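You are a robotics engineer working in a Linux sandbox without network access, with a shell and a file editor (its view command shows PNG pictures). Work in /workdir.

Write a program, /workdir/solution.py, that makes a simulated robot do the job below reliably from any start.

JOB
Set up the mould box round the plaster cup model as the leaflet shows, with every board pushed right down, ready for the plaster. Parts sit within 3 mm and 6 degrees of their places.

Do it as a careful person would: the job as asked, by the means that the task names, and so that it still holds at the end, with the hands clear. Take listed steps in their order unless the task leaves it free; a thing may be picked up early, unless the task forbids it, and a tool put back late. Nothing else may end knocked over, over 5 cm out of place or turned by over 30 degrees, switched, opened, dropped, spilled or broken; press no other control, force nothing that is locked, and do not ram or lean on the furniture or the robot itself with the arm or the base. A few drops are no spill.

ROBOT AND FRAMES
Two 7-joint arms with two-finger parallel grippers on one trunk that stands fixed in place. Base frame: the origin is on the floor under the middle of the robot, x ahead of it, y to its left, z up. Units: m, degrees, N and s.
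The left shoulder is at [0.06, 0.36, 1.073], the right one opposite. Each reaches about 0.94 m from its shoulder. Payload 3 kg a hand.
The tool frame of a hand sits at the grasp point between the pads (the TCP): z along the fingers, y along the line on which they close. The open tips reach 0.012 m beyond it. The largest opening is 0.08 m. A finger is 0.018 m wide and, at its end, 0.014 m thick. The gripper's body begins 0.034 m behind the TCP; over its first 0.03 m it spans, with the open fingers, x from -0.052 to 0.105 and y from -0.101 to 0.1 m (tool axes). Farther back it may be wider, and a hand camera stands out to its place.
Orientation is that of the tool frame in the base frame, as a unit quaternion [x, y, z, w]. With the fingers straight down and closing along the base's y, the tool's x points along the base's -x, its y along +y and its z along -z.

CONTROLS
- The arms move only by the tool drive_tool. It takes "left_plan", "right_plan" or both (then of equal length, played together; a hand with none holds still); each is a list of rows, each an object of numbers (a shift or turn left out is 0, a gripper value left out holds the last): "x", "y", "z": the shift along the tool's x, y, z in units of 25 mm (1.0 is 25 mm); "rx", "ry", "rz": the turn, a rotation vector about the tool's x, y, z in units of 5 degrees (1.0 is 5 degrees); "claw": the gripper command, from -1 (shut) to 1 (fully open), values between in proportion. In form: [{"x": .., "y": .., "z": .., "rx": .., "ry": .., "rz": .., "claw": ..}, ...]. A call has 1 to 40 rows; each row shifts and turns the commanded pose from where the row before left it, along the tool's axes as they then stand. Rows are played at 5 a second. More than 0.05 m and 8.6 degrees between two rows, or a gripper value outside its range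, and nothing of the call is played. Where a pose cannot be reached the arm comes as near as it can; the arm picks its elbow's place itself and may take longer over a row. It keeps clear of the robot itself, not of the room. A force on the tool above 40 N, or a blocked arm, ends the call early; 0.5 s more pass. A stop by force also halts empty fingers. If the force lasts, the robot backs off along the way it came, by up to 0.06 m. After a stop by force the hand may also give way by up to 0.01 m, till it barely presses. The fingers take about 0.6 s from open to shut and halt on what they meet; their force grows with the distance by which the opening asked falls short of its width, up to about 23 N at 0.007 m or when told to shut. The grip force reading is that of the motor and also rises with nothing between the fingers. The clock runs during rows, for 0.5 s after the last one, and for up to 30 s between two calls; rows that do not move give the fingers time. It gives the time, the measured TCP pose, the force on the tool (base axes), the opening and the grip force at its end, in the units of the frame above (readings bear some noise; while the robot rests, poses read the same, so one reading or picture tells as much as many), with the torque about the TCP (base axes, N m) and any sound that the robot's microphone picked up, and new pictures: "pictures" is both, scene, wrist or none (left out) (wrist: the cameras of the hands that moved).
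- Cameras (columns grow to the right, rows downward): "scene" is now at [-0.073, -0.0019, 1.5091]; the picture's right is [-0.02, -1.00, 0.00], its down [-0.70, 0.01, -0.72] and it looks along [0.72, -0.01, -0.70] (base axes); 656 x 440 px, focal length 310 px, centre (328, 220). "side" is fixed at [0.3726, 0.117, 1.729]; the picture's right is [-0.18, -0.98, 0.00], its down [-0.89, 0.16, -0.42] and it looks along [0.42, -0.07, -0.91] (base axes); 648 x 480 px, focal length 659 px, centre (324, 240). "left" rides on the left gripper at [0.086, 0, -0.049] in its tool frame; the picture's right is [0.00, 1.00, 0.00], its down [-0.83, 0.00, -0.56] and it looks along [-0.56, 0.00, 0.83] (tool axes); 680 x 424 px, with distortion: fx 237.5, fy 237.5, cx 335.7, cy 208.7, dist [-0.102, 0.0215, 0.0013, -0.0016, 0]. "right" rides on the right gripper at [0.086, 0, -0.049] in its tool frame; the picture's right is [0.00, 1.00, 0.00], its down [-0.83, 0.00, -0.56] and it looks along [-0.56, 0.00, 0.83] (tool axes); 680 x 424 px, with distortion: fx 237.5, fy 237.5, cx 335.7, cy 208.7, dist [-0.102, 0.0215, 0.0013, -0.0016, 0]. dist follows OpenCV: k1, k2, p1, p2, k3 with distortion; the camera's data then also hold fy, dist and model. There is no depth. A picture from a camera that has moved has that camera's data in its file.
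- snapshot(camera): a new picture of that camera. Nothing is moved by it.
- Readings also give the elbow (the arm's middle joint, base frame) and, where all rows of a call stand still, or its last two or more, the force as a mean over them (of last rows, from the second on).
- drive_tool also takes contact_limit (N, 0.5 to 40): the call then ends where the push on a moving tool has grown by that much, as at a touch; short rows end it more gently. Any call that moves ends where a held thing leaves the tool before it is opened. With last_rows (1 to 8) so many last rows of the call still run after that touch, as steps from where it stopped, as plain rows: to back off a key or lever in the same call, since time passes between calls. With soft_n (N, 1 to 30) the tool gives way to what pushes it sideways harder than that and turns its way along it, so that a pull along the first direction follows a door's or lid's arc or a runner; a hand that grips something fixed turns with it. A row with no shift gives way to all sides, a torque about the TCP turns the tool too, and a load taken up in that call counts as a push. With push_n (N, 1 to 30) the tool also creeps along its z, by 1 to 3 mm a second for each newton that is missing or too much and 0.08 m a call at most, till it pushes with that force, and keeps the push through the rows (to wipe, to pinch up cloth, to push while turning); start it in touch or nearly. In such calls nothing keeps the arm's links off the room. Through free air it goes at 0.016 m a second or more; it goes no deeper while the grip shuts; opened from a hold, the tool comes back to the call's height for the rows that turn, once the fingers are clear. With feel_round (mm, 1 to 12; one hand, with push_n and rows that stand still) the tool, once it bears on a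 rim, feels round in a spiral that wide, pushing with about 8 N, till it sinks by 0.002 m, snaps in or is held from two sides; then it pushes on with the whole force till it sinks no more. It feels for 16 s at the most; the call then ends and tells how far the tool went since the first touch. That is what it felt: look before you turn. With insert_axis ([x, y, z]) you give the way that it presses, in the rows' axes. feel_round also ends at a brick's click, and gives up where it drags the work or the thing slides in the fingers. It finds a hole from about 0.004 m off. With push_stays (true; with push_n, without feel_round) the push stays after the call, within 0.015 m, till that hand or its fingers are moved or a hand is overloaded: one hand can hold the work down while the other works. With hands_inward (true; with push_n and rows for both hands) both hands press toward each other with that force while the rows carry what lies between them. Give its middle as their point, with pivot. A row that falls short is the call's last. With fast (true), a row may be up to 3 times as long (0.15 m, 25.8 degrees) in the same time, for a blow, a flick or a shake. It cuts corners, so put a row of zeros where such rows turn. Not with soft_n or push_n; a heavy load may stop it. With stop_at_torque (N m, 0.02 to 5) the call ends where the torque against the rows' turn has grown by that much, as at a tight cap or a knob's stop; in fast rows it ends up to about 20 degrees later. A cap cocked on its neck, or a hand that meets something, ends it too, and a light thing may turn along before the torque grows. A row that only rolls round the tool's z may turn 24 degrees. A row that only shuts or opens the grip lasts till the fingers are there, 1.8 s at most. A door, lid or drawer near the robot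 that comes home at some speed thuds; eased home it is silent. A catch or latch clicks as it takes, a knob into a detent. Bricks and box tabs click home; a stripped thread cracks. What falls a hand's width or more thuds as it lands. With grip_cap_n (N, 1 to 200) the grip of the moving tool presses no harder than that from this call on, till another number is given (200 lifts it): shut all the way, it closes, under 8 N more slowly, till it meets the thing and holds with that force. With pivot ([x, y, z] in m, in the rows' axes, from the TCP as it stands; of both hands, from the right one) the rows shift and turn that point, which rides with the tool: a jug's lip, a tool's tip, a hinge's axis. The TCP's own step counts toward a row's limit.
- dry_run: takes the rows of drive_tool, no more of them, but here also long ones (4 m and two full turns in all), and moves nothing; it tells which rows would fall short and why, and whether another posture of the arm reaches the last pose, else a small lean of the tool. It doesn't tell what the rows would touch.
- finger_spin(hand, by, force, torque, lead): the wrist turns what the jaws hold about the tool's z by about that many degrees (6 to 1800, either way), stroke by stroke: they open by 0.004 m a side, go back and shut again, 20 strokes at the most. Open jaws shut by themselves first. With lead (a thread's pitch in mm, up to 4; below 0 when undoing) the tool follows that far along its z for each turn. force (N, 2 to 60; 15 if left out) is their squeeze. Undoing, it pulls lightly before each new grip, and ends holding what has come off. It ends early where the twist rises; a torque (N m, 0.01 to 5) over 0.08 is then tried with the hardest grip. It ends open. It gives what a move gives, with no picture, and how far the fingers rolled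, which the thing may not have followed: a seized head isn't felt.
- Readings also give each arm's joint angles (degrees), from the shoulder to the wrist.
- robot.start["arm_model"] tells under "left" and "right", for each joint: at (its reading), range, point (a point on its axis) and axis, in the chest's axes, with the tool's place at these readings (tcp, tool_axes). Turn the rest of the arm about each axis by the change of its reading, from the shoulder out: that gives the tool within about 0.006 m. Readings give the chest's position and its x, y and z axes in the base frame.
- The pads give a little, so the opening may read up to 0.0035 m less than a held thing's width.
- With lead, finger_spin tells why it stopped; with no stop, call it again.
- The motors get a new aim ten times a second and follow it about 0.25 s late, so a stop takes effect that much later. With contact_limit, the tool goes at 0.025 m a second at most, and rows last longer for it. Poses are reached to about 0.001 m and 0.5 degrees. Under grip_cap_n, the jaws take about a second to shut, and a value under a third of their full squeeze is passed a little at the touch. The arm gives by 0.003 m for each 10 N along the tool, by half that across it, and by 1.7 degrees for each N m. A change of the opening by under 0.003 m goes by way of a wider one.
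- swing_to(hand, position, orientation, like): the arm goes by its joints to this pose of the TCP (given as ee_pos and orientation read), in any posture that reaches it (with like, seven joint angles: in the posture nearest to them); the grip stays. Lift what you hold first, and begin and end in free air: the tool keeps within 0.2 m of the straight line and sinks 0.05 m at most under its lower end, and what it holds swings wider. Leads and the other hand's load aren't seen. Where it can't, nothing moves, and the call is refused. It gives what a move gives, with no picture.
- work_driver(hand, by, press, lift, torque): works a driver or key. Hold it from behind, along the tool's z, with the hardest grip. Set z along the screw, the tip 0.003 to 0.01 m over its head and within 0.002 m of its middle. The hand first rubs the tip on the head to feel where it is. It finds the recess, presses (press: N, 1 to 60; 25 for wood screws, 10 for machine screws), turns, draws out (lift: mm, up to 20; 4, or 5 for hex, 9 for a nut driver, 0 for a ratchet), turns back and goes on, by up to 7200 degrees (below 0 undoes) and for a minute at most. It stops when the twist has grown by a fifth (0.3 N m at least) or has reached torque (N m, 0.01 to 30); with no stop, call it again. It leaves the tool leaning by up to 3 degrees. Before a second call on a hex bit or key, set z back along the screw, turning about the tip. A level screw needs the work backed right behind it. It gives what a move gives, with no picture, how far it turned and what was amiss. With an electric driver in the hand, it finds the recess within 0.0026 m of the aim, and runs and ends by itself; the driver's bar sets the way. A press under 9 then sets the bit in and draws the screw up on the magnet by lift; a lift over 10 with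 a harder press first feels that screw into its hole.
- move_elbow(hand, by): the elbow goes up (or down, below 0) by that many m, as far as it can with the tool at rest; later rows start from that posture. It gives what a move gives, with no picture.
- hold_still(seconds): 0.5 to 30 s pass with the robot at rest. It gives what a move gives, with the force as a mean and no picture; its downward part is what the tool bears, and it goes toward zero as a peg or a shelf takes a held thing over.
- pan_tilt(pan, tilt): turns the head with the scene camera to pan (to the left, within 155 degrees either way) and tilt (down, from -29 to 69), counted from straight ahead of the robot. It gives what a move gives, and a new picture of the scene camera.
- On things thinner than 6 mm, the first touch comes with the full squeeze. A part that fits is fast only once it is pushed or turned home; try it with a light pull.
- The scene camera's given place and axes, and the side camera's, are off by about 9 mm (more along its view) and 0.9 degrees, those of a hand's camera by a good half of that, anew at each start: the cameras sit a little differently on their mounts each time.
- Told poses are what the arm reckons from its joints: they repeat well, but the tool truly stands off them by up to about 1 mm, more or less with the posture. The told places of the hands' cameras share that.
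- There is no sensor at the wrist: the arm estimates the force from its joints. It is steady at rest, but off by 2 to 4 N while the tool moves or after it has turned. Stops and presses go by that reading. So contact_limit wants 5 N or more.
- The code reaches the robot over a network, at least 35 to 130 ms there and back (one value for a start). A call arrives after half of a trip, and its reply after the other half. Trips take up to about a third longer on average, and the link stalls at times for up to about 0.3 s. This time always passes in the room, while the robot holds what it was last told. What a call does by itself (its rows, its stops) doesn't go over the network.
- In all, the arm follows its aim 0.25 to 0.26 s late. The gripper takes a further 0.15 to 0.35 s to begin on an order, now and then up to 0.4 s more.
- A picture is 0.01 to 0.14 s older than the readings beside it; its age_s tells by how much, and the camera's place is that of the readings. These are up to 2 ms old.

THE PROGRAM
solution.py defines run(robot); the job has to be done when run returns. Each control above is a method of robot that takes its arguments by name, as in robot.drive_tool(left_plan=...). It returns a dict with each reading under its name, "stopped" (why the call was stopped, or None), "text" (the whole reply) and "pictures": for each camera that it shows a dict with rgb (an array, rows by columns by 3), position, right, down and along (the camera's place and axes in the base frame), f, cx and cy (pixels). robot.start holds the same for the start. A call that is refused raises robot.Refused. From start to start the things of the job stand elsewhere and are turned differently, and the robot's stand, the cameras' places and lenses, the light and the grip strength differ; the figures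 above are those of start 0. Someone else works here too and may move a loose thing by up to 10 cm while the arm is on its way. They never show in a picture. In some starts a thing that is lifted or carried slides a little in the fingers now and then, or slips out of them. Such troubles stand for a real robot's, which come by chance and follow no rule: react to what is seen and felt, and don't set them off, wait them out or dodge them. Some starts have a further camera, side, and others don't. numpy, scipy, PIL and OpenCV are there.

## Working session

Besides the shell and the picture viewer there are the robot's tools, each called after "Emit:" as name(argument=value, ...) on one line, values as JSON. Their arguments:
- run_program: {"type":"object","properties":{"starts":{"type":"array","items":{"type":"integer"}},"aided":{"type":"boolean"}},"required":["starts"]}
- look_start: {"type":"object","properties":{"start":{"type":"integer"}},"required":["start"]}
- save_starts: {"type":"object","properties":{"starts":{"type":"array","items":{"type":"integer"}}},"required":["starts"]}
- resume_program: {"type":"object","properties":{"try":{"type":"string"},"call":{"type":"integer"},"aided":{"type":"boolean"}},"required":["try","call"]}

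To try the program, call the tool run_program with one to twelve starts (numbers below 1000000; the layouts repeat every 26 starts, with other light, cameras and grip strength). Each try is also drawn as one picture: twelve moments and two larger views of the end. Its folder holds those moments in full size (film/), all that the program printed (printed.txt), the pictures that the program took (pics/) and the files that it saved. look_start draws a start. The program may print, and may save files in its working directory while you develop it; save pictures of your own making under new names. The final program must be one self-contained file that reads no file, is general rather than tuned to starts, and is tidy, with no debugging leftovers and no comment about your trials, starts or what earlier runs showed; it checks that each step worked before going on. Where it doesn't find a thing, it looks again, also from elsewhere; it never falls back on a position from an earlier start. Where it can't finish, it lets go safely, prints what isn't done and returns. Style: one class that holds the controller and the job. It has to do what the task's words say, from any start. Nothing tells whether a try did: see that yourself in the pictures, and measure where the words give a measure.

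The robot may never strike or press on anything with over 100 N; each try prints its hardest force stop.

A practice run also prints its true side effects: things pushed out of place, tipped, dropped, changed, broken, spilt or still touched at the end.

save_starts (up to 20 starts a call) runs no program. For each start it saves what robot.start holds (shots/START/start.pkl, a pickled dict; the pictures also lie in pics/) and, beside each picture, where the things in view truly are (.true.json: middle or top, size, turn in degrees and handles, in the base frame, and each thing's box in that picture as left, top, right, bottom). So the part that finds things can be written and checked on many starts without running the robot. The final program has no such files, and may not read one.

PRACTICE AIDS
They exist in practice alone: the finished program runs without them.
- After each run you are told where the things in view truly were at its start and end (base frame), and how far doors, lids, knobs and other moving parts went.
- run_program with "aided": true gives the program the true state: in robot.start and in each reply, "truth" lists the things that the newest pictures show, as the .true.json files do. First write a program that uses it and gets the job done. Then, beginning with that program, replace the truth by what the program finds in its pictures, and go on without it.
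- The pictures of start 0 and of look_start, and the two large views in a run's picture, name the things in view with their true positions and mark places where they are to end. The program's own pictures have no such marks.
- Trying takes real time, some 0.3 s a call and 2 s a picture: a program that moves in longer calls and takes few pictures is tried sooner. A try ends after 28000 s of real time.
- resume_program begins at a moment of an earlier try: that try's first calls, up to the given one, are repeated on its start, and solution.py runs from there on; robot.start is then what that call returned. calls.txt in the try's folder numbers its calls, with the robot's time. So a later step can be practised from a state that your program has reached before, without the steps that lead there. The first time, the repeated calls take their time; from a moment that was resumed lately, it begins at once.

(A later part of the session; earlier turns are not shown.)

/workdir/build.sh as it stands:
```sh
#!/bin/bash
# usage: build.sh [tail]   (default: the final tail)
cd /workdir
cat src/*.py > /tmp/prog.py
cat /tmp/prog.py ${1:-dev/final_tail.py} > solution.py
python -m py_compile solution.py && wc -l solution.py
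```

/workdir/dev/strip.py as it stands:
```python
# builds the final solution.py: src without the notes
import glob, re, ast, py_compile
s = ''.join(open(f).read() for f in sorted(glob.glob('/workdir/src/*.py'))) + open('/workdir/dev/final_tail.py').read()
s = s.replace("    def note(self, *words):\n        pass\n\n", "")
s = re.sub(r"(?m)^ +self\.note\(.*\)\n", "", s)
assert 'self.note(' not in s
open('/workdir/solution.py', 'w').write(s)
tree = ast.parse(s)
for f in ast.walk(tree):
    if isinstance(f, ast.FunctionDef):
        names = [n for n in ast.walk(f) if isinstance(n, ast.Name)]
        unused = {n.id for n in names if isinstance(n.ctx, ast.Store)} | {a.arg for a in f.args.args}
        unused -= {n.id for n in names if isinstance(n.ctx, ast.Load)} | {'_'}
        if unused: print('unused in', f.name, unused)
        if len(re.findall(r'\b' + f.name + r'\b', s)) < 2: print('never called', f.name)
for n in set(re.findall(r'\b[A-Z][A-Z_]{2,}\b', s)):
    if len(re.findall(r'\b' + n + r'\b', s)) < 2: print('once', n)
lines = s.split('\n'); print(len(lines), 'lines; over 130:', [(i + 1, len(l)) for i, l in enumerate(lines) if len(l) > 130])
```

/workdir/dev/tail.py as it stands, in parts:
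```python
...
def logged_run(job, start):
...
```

View /tmp/e1.png

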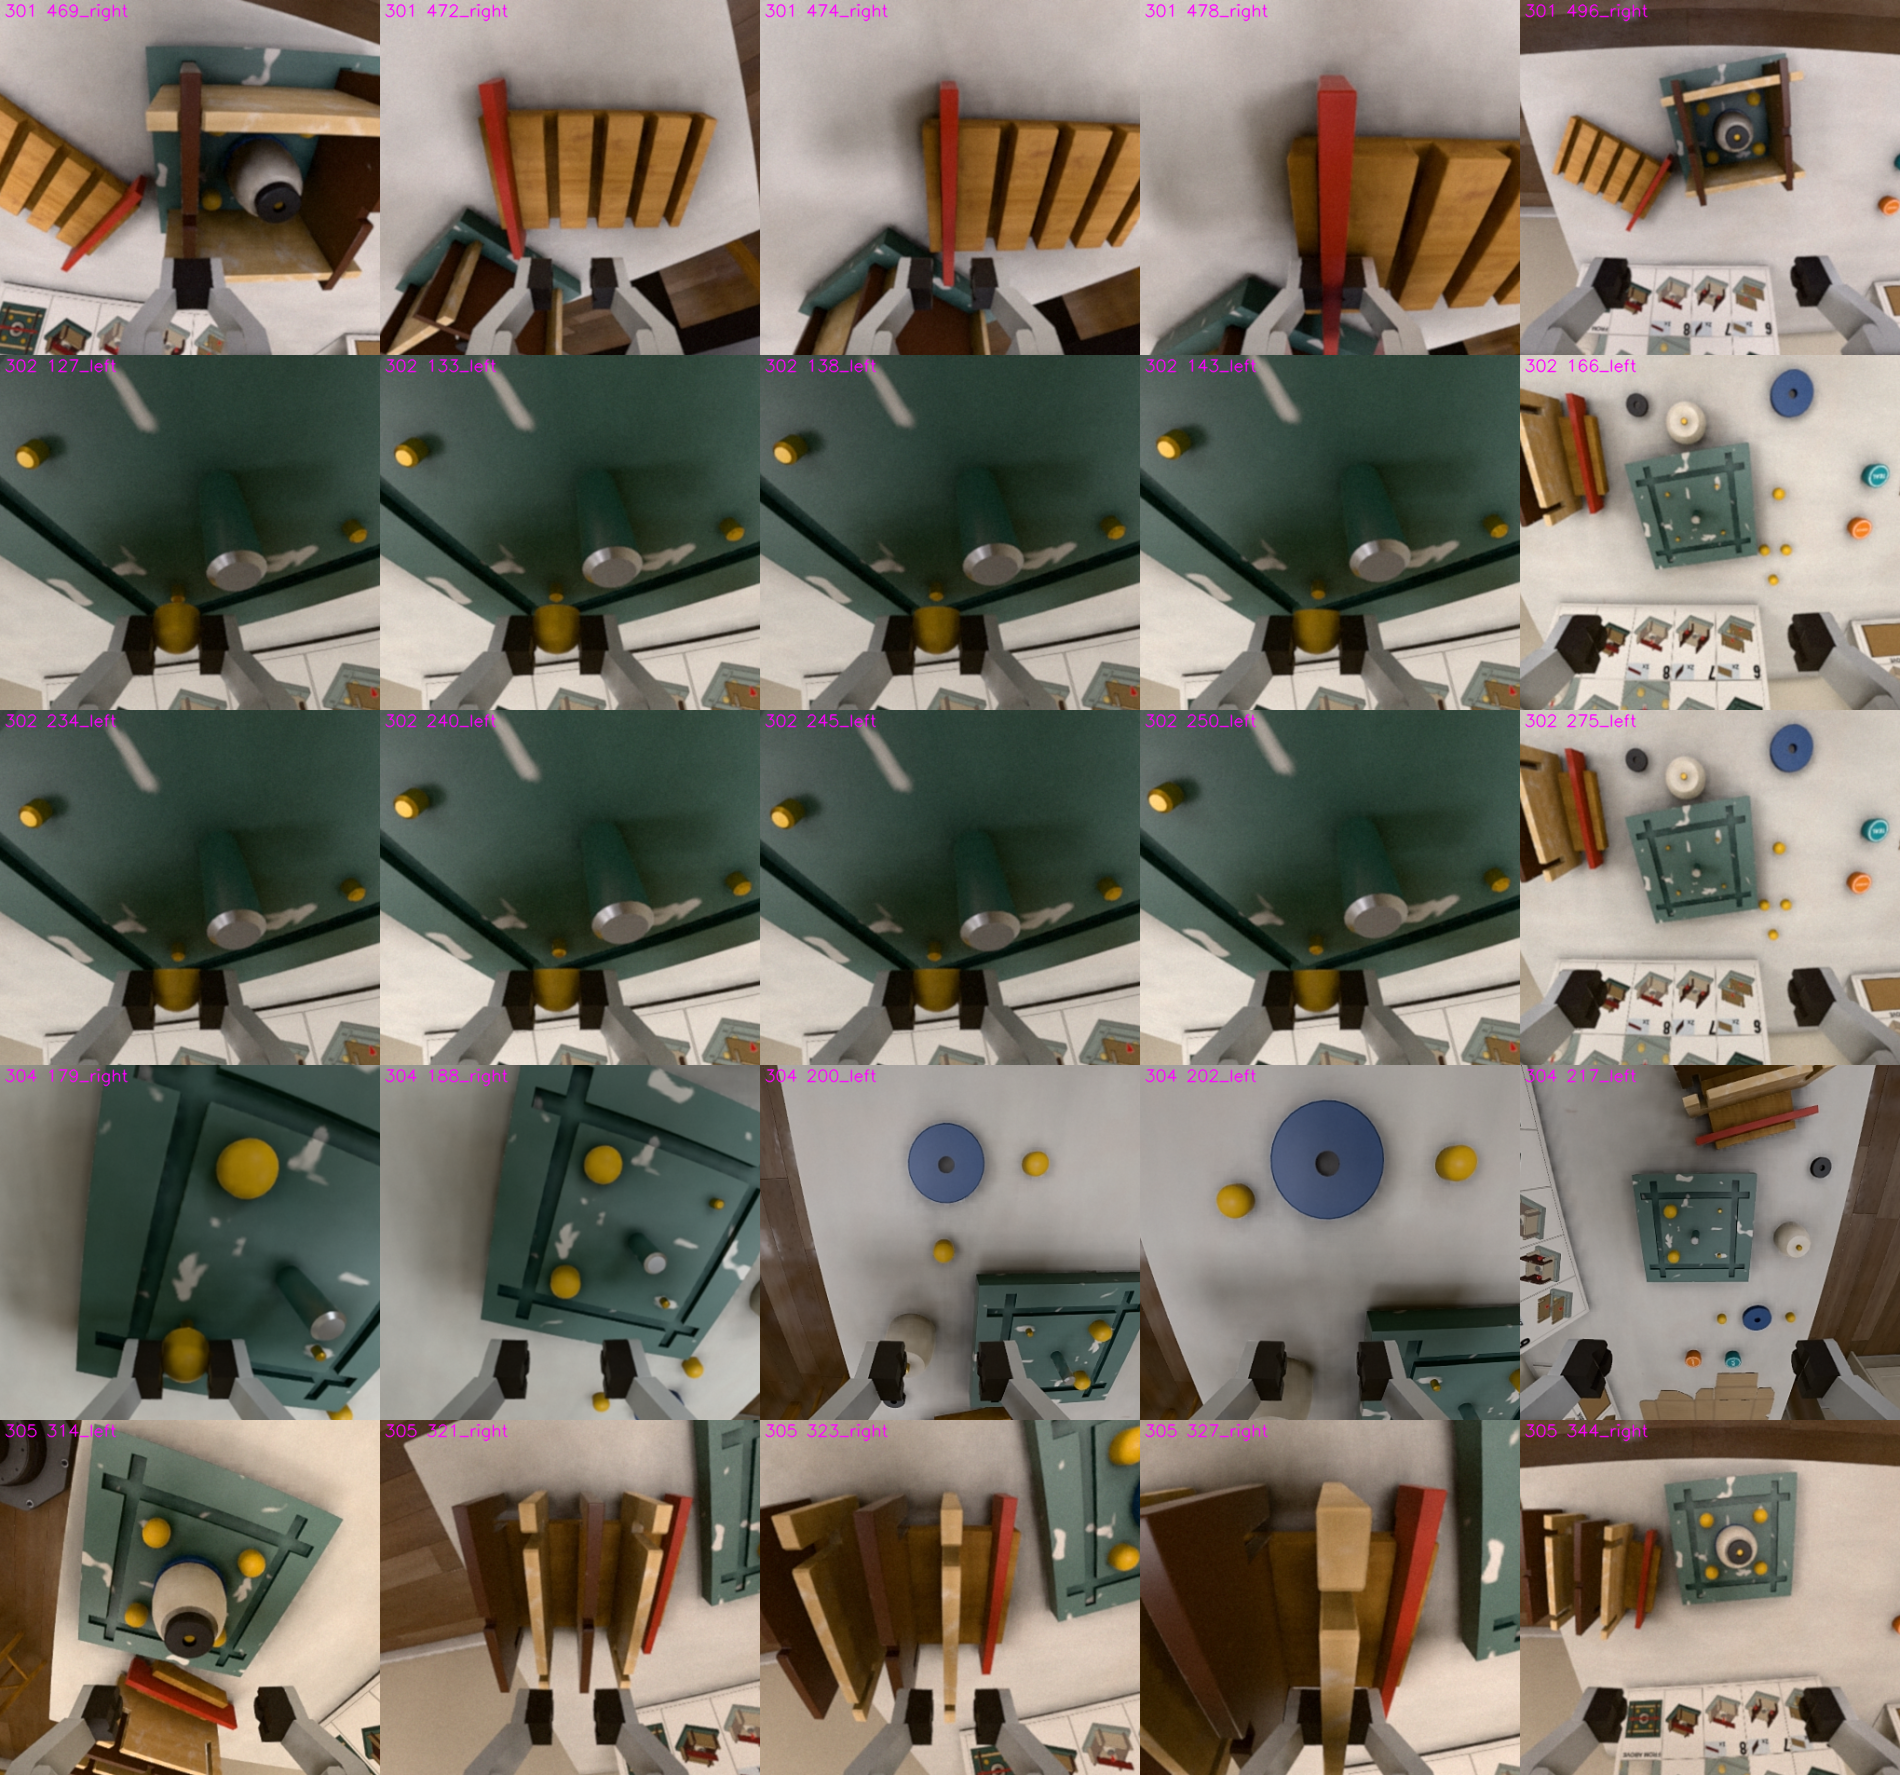

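View /tmp/e2.png

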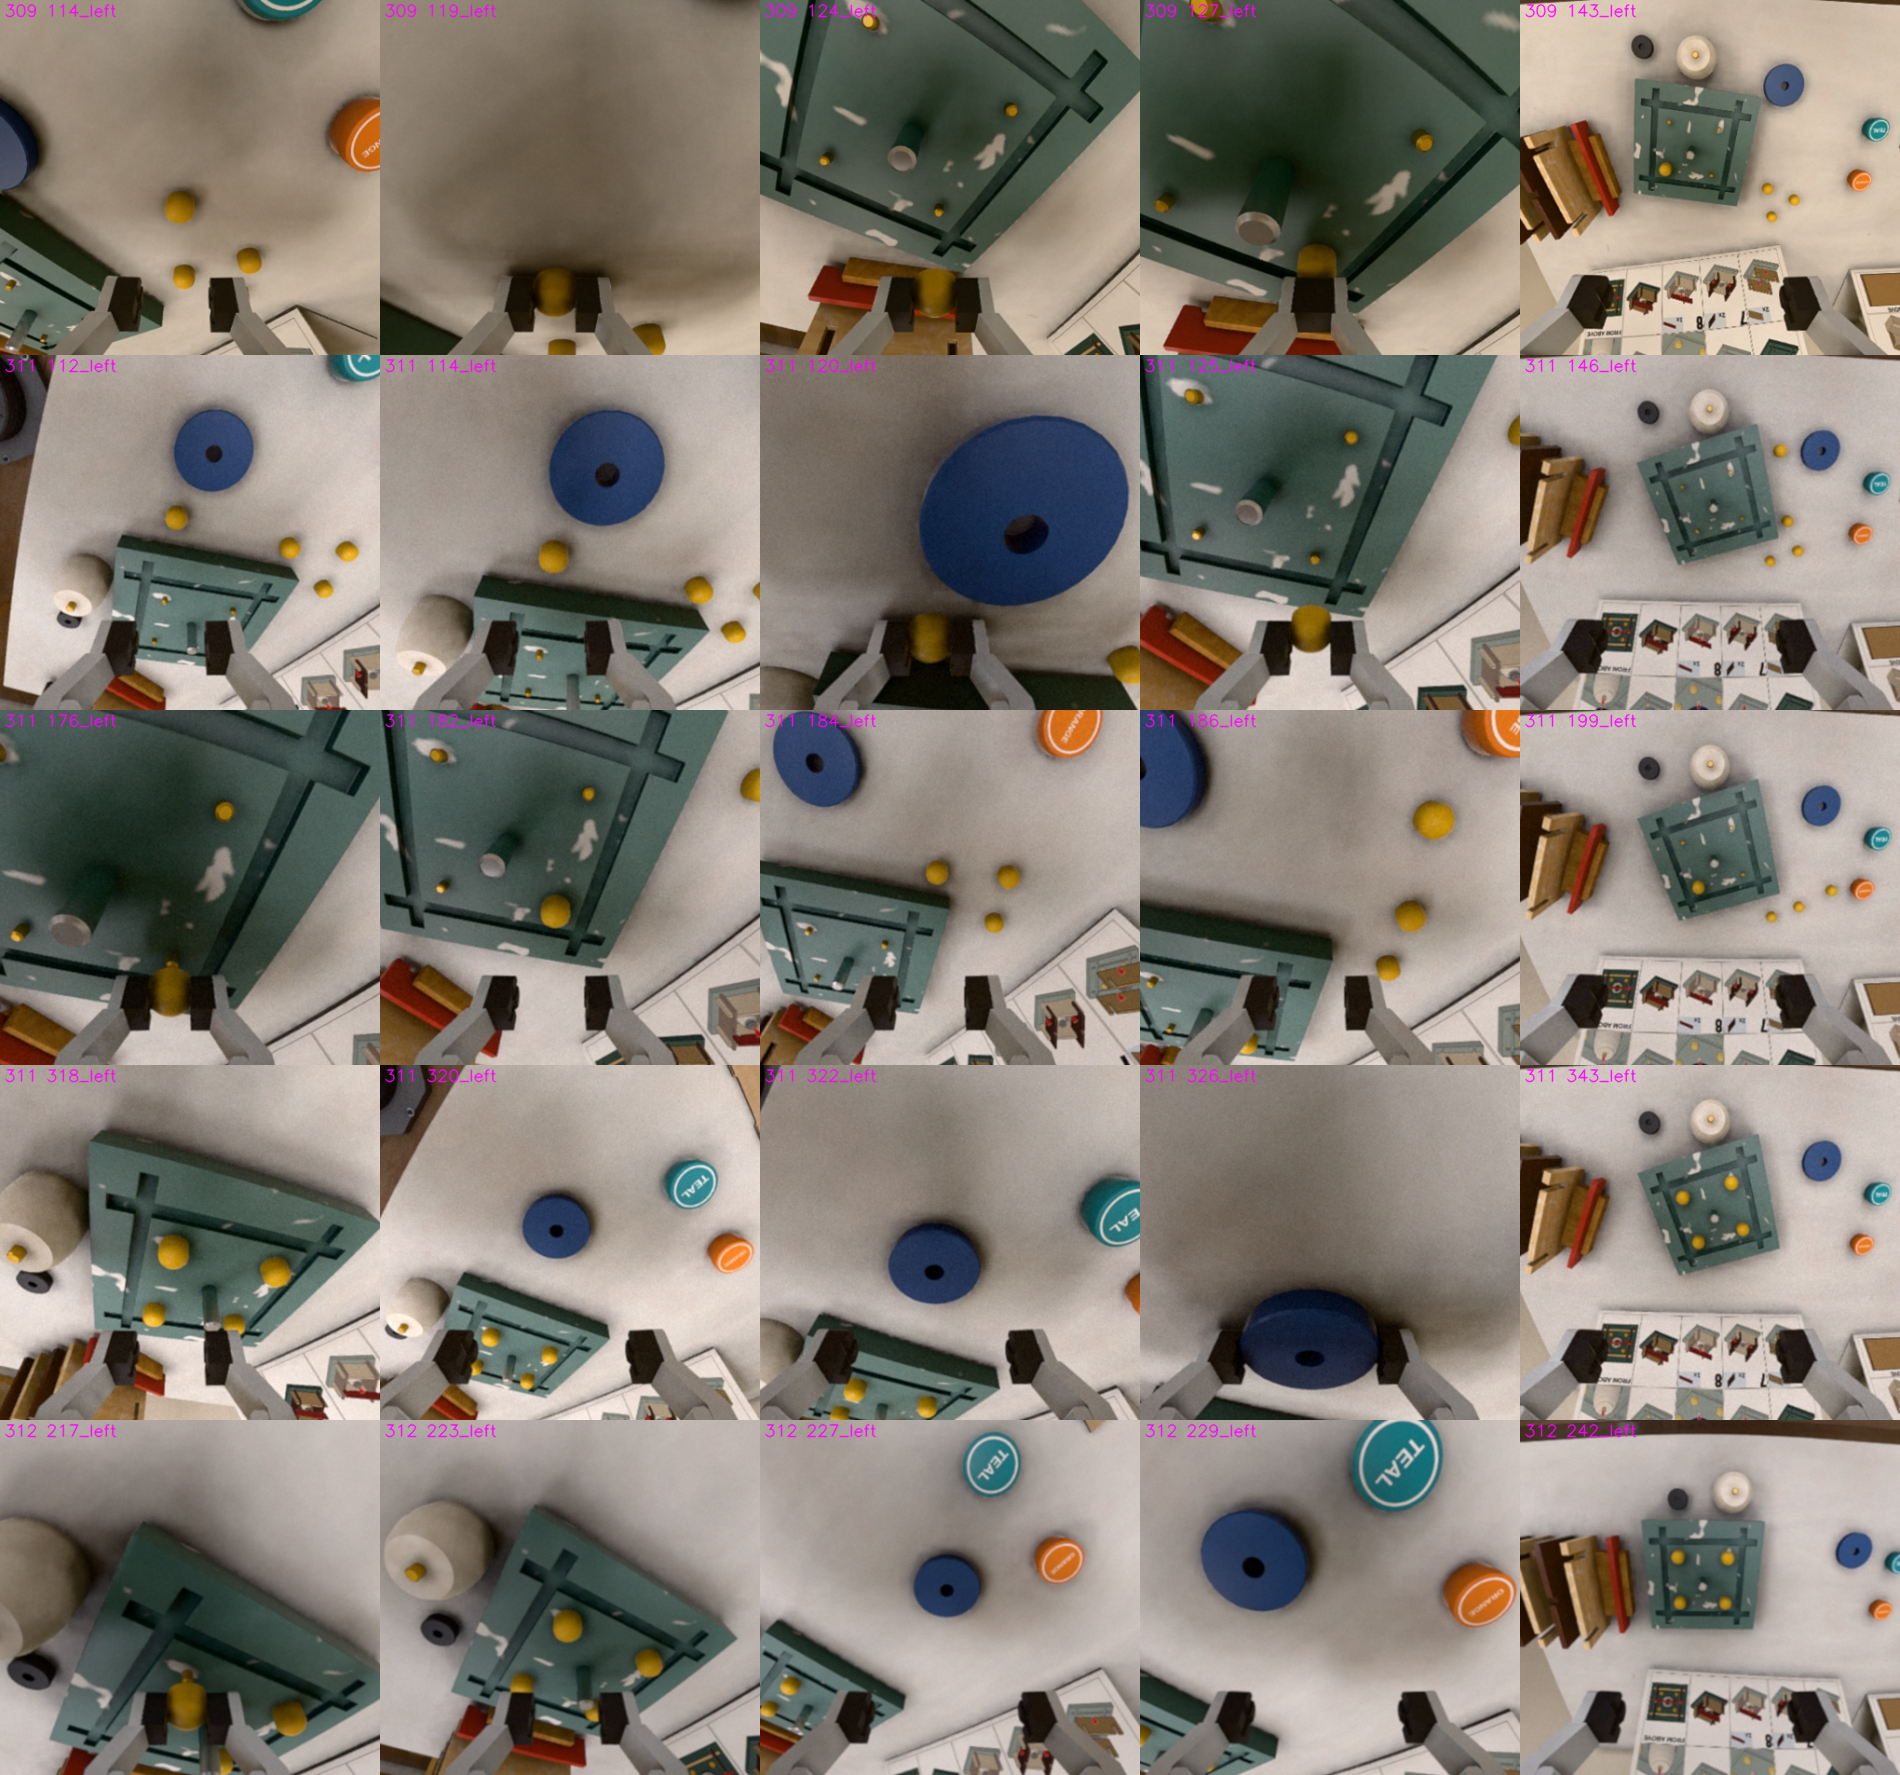

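```bash
cd /workdir && cp solution.py dev/final_A.py && cp -r src /tmp/src_A
cat dev/tail.py > /tmp/short_tail.py && cat >> /tmp/short_tail.py <<'EOF'


class Short(Logged):
    tried = 0

    def attempt(self, step):
        self.tried += 1
        if self.tried > 3:
            raise RuntimeError('enough')
        return super().attempt(step)


def run(robot):
    logged_run(Short(robot), robot.start)
EOF
./build.sh /tmp/short_tail.py; cat dev/t14.py
```

```text
2268 solution.py
from off import *
# truth of a named thing along a log
run,s,name,a,b=sys.argv[1],sys.argv[2],NAME.get(sys.argv[3],sys.argv[3]),int(sys.argv[4]),int(sys.argv[5])
L=Log(run,s)
for i in range(a,min(b+1,len(L.log))):
    e=L.log[i]; v=e['view']
    print(i,e['call'],v.camera[0],v.tool[:3,3].round(3),[(t['centre'],t['yaw'],t['tilt'],t.get('foot_top_z')) for t in e['truth'] if t['name']==name])
```

Emit:
run_program(starts=[302], aided=true)

```text
start 302: the program ran to its end; ended at 229 s after 171 calls; force stops 0; side effects: none; picture: runs/027_start302/film.png
truly, at the start (base frame, m): casting plate middle [0.822, 0.095, 0.769], turned -83.0 degrees; mould key middle [0.851, 0.265, 0.748], turned -103.0 degrees; mould key middle [0.748, 0.236, 0.748], turned -77.0 degrees; mould key middle [0.851, 0.226, 0.748], turned -83.0 degrees; mould key middle [0.915, 0.251, 0.748], turned -96.0 degrees; pouring collar middle [0.609, 0.241, 0.746], turned -88.0 degrees; plaster cup model middle [0.649, 0.094, 0.766], turned -63.0 degrees; foot ring middle [0.623, 0.026, 0.745], turned -87.0 degrees; pale cottle board middle [0.69, -0.088, 0.788], turned 0.0 degrees; dark cottle board middle [0.69, -0.125, 0.788], turned 0.0 degrees; pale cottle board middle [0.69, -0.162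, 0.788], turned 0.0 degrees; dark cottle board middle [0.69, -0.199, 0.788], turned 0.0 degrees; bridge bar middle [0.69, -0.051, 0.763], turned 0.0 degrees; board rack middle [0.69, -0.125, 0.751], turned -90.0 degrees; colour pot middle [0.715, 0.392, 0.75], turned -84.0 degrees; colour pot middle [0.805, 0.39, 0.75], turned -84.0 degrees
truly, at the end (base frame, m): casting plate middle [0.776, 0.106, 0.769], turned -80.0 degrees; mould key middle [0.806, 0.149, 0.772], turned -123.0 degrees; mould key middle [0.819, 0.075, 0.772], turned -38.0 degrees; mould key middle [0.746, 0.063, 0.772], turned -13.0 degrees; mould key middle [0.915, 0.251, 0.748], turned -96.0 degrees; pouring collar middle [0.609, 0.241, 0.746], turned -88.0 degrees; plaster cup model middle [0.649, 0.094, 0.766], turned -63.0 degrees; foot ring middle [0.623, 0.026, 0.745], turned -87.0 degrees; pale cottle board middle [0.69, -0.088, 0.788], turned 0.0 degrees; dark cottle board middle [0.69, -0.125, 0.788], turned 0.0 degrees; pale cottle board middle [0.69, -0.162, 0.788], turned 0.0 degrees; dark cottle board middle [0.69, -0.199, 0.788], turned 0.0 degrees; bridge bar middle [0.69, -0.051, 0.763], turned 0.0 degrees; board rack middle [0.69, -0.125, 0.751], turned -90.0 degrees; mould box leaflet middle [1.07, 0.016, 0.873], turned -91.0 degrees; colour pot middle [0.715, 0.392, 0.75], turned -84.0 degrees
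truly, parts that move: brown mailer right inner wall turns from 90 (shut) to 0 (open) degrees: 0 at the start, 0 to 0 on the way, 0 at the end; brown mailer right front ear turns from 90 (shut) to 0 (open) degrees: -0 at the start, -0 to -0 on the way, -0 at the end
Traceback (most recent call last):
  File "solution.py", line 2246, in logged_run
    job.run()
    ~~~~~~~^^
  File "solution.py", line 2203, in run
    trouble = self.get_ready() or self.build()
                                  ~~~~~~~~~~^^
  File "solution.py", line 2198, in build
    if not (found and (self.check(step) if step.done else self.attempt(step))):
                                                          ~~~~~~~~~~~~^^^^^^
  File "solution.py", line 2263, in attempt
    raise RuntimeError('enough')
RuntimeError: enough
```

```bash
cd /workdir && cp dev/final_A.py solution.py && cmp solution.py /tmp/final_A.py && python -c "import ast;ast.parse(open('solution.py').read());print('ok')" && wc -l solution.py && grep -n "self.note\|open(\|truth\|pickle" solution.py | head; sed -n 1,60p solution.py; cat dev/t70.py | head -80
```

```text
ok
2171 solution.py
1597:        self.note_surroundings(self.survey())
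"""Set up the mould box round the plaster cup model, in the leaflet's order.

Lengths are in metres and angles in degrees. A pose is a 4 x 4 matrix in the base frame.
A part's own frame has its origin in the middle of its underside, with z up.
"""
from collections import Counter
from functools import cache, partial
from itertools import combinations, product
from types import SimpleNamespace as Record

import cv2
import numpy as np
from scipy.ndimage import distance_transform_edt, gaussian_filter, map_coordinates
from scipy.optimize import least_squares
from scipy.spatial import ConvexHull, KDTree
from scipy.spatial.transform import Rotation

TABLE = 0.74
PLATE_HALF, PLATE_THICK = 0.09, 0.024
PLATE_TOP = TABLE + PLATE_THICK
GROOVE_AT, GROOVE_WIDTH, GROOVE_HALF, GROOVE_DEPTH = 0.0595, 0.0097, 0.0803, 0.005
PIN_AT, PIN_HEIGHT = 0.0375, 0.008
SPINDLE_RADIUS, SPINDLE_HEIGHT = 0.006, 0.034
BOARD_HALF, BOARD_THICK, BEVEL = 0.08, 0.009, 0.0007
RACK_HALF, RACK_FLOOR, RACK_HEIGHT, RACK_PITCH = 0.055, 0.006, 0.022, 0.037
LEAFLET_HEIGHT = 0.27
MAP_HALF, MAP_CELL = 0.48, 0.004

# Round parts: (radius, height) of their outline from the bottom up.
ROUND = {
    'key': [(0.0093, 0.0), (0.0093, 0.009), (0.0084, 0.0118), (0.0066, 0.0140), (0.0036, 0.0156), (0.001, 0.016)],
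    'collar': [(0.0293, 0.0), (0.0293, 0.0112), (0.0285, 0.012)],
    'cup': [(0.027, 0.0), (0.0268, 0.012), (0.0255, 0.024), (0.0225, 0.036), (0.0175, 0.045)],
    'ring': [(0.0148, 0.0), (0.0148, 0.0092), (0.014, 0.010)],
}
DISCS = ('collar', 'ring')
WAIST = {'key': 0.005, 'collar': 0.006, 'cup': 0.011, 'ring': 0.005}
CUP_PIN = [(0.004, 0.045), (0.004, 0.051), (0.003, 0.052)]
# Boards: height, and their cuts as (place along the board, depth); a depth below 0 is cut from below.
BOARD = {
    'pale': (0.085, [(-GROOVE_AT, 0.0425), (GROOVE_AT, 0.0425)]),
    'dark': (0.085, [(-GROOVE_AT, -0.0425), (0.0, 0.008), (GROOVE_AT, -0.0425)]),
    'bar': (0.034, [(-GROOVE_AT, -0.004), (GROOVE_AT, -0.004)]),
}
NAMES = {'key': 'mould key', 'collar': 'pouring collar', 'cup': 'cup model', 'ring': 'foot ring',
         'pale': 'pale board', 'dark': 'dark board', 'bar': 'bridge bar'}
# The leaflet's steps: the part, its place on the plate (x toward the leaflet) and its turn there.
STEPS = [('key', (x * PIN_AT, y * PIN_AT, PLATE_THICK), 0.0) for x, y in product((1, -1), (-1, 1))] \
    + [('collar', (0.0, 0.0, PLATE_THICK), 0.0), ('cup', (0.0, 0.0, PLATE_THICK + 0.012), 0.0),
       ('ring', (0.0, 0.0, PLATE_THICK + 0.057), 0.0)] \
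    + [('pale', (x * GROOVE_AT, 0.0, PLATE_THICK - GROOVE_DEPTH), 90.0) for x in (1, -1)] \
    + [('dark', (0.0, y * GROOVE_AT, PLATE_THICK - GROOVE_DEPTH), 0.0) for y in (1, -1)] \
    + [('bar', (0.0, 0.0, PLATE_THICK - GROOVE_DEPTH + 0.073), 90.0)]
# The heights over its seat from which and to which a part is lowered past each rim that it may catch on.
GATES = {'key': [(0.014, -0.004)], 'collar': [(0.04, -0.004)], 'cup': [(0.028, -0.004)], 'ring': [(0.013, -0.004)],
         'pale': [(0.011, -0.003)], 'dark': [(0.091, 0.047), (0.047, 0.0365)], 'bar': [(0.018, -0.003)]}
# How a thing is held: its width, and the height of the fingertips above its underside.
HOLD = {'key': (0.0186, 0.002), 'collar': (0.0586, 0.002), 'cup': (0.054, 0.008), 'ring': (0.0296, 0.002),
        'pale': (BOARD_THICK, 0.062), 'dark': (BOARD_THICK, 0.062), 'bar': (BOARD_THICK, 0.0195),
        'spindle': (2 * SPINDLE_RADIUS, 0.019), 'cup top': (0.049, 0.029)}
import numpy as np, json, glob, re
# plate x y yaw | 4 keys | collar cup ring | pale dark pale dark bar (x y z yaw), as told at the end of each try
T={
301:"661 65 -79|704 36 772;690 108 772;617 94 772;632 22 772|660 65 770;660 65 802;661 65 826|719 77 801 -79;650 124 801 -169;602 54 801 -79;672 7 801 -169;661 65 849 -79",
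302:"657 137 -81|699 105 772;688 179 772;626 94 772;614 167 772|657 137 770;657 137 802;657 137 826|716 146 801 -81;666 78 802 9;598 128 801 99;648 196 801 9;657 137 849 99",
303:"670 50 -95|629 16 772;710 84 772;703 10 772;637 90 772|670 50 770;669 50 802;669 50 826|729 45 801 85;665 -9 802 -5;611 56 801 85;675 109 801 -5;670 50 849 -95",
304:"686 -92 -179|723 -55 772;649 -55 772;650 -129 772;724 -129 772|687 -93 770;686 -92 802;686 -93 826|687 -152 801 -179;627 -93 801 -90;686 -33 801 -180;746 -92 801 -90;687 -93 849 1",
305:"661 51 -85|621 84 772;695 91 772;702 18 772;628 10 772|662 51 770;661 51 802;661 50 826|721 57 801 95;667 -8 802 5;602 46 801 95;656 110 801 5;661 51 849 -85",
306:"671 86 -69|650 38 772;719 64 772;693 134 772;624 107 772|671 86 770;671 87 802;671 87 826|727 108 801 -70;692 31 801 21;615 66 801 110;651 142 801 21;671 87 849 -70",
307:"677 44 -104|722 71 772;705 0 772;633 17 772;651 89 772|678 44 770;678 44 802;678 44 826|735 30 801 76;664 -14 802 -14;620 59 801 76;692 102 801 -14;677 44 849 -103",
308:"656 62 -77|700 35 772;628 18 772;684 107 772;612 90 772|656 63 770;656 62 802;656 62 826|714 76 801 103;669 5 801 13;598 50 801 103;643 121 802 13;656 63 849 -77",
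309:"665 62 -101|694 19 772;621 33 772;709 92 772;636 106 772|665 62 770;665 62 802;665 62 826|723 51 801 79;653 4 801 -11;606 74 801 79;676 121 801 -11;665 63 849 -101",
310:"674 47 -103|630 20 772;702 3 772;718 76 772;646 92 772|674 48 770;673 47 802;673 47 826|732 35 801 77;661 -10 801 -13;616 61 801 77;687 105 802 -13;674 48 849 77",
311:"669 55 -79|713 26 772;699 99 772;626 84 772;640 11 772|670 55 770;669 55 802;669 55 826|728 67 801 -79;682 -3 801 -168;611 43 801 102;658 114 801 12;670 55 849 -79",
312:"668 42 -93|703 3 772;629 7 772;708 77 772;634 81 772|669 42 770;668 42 802;668 42 826|728 39 801 87;665 -17 801 -3;609 46 801 87;672 101 801 -3;669 42 849 -93"}
for s,t in T.items():
    p,k,r,b=[np.array([[float(v) for v in x.split()] for x in g.split(';')]) for g in t.split('|')]
    a=np.radians(p[0,2]); R=np.array([[np.cos(a),-np.sin(a)],[np.sin(a),np.cos(a)]])
    loc=lambda q: np.c_[np.abs((q[:,:2]-p[0,:2])@R),q[:,2]]
    e=np.r_[np.linalg.norm(loc(k)-(37.5,37.5,772),axis=1),np.linalg.norm(loc(r)-[(0,0,770),(0,0,802),(0,0,826)],axis=1),
            np.linalg.norm(loc(b)-[(0,59.5,801.5),(59.5,0,801.5),(0,59.5,801.5),(59.5,0,801.5),(0,0,849)],axis=1)]
    turn=np.abs((b[:,3]-p[0,2]-(0,90,0,90,0)+90)%180-90)
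    fs=sorted(f for f in glob.glob(f'/workdir/runs/026_start{s}/pics/*.json') if 'true' not in f and not f.split('/')[-1].startswith('000'))
    z=[json.load(open(f))['position'][2] for f in fs]
    high=[f.split('/')[-1][:-5] for i,f in enumerate(fs) if z[i]>1.06 and i>15 and z[i-1]<=1.06]
    print(s,'worst %.1f mm, %.0f deg'%(e.max(),turn.max()),len(fs),'pictures; looked over the table again at',high)
```

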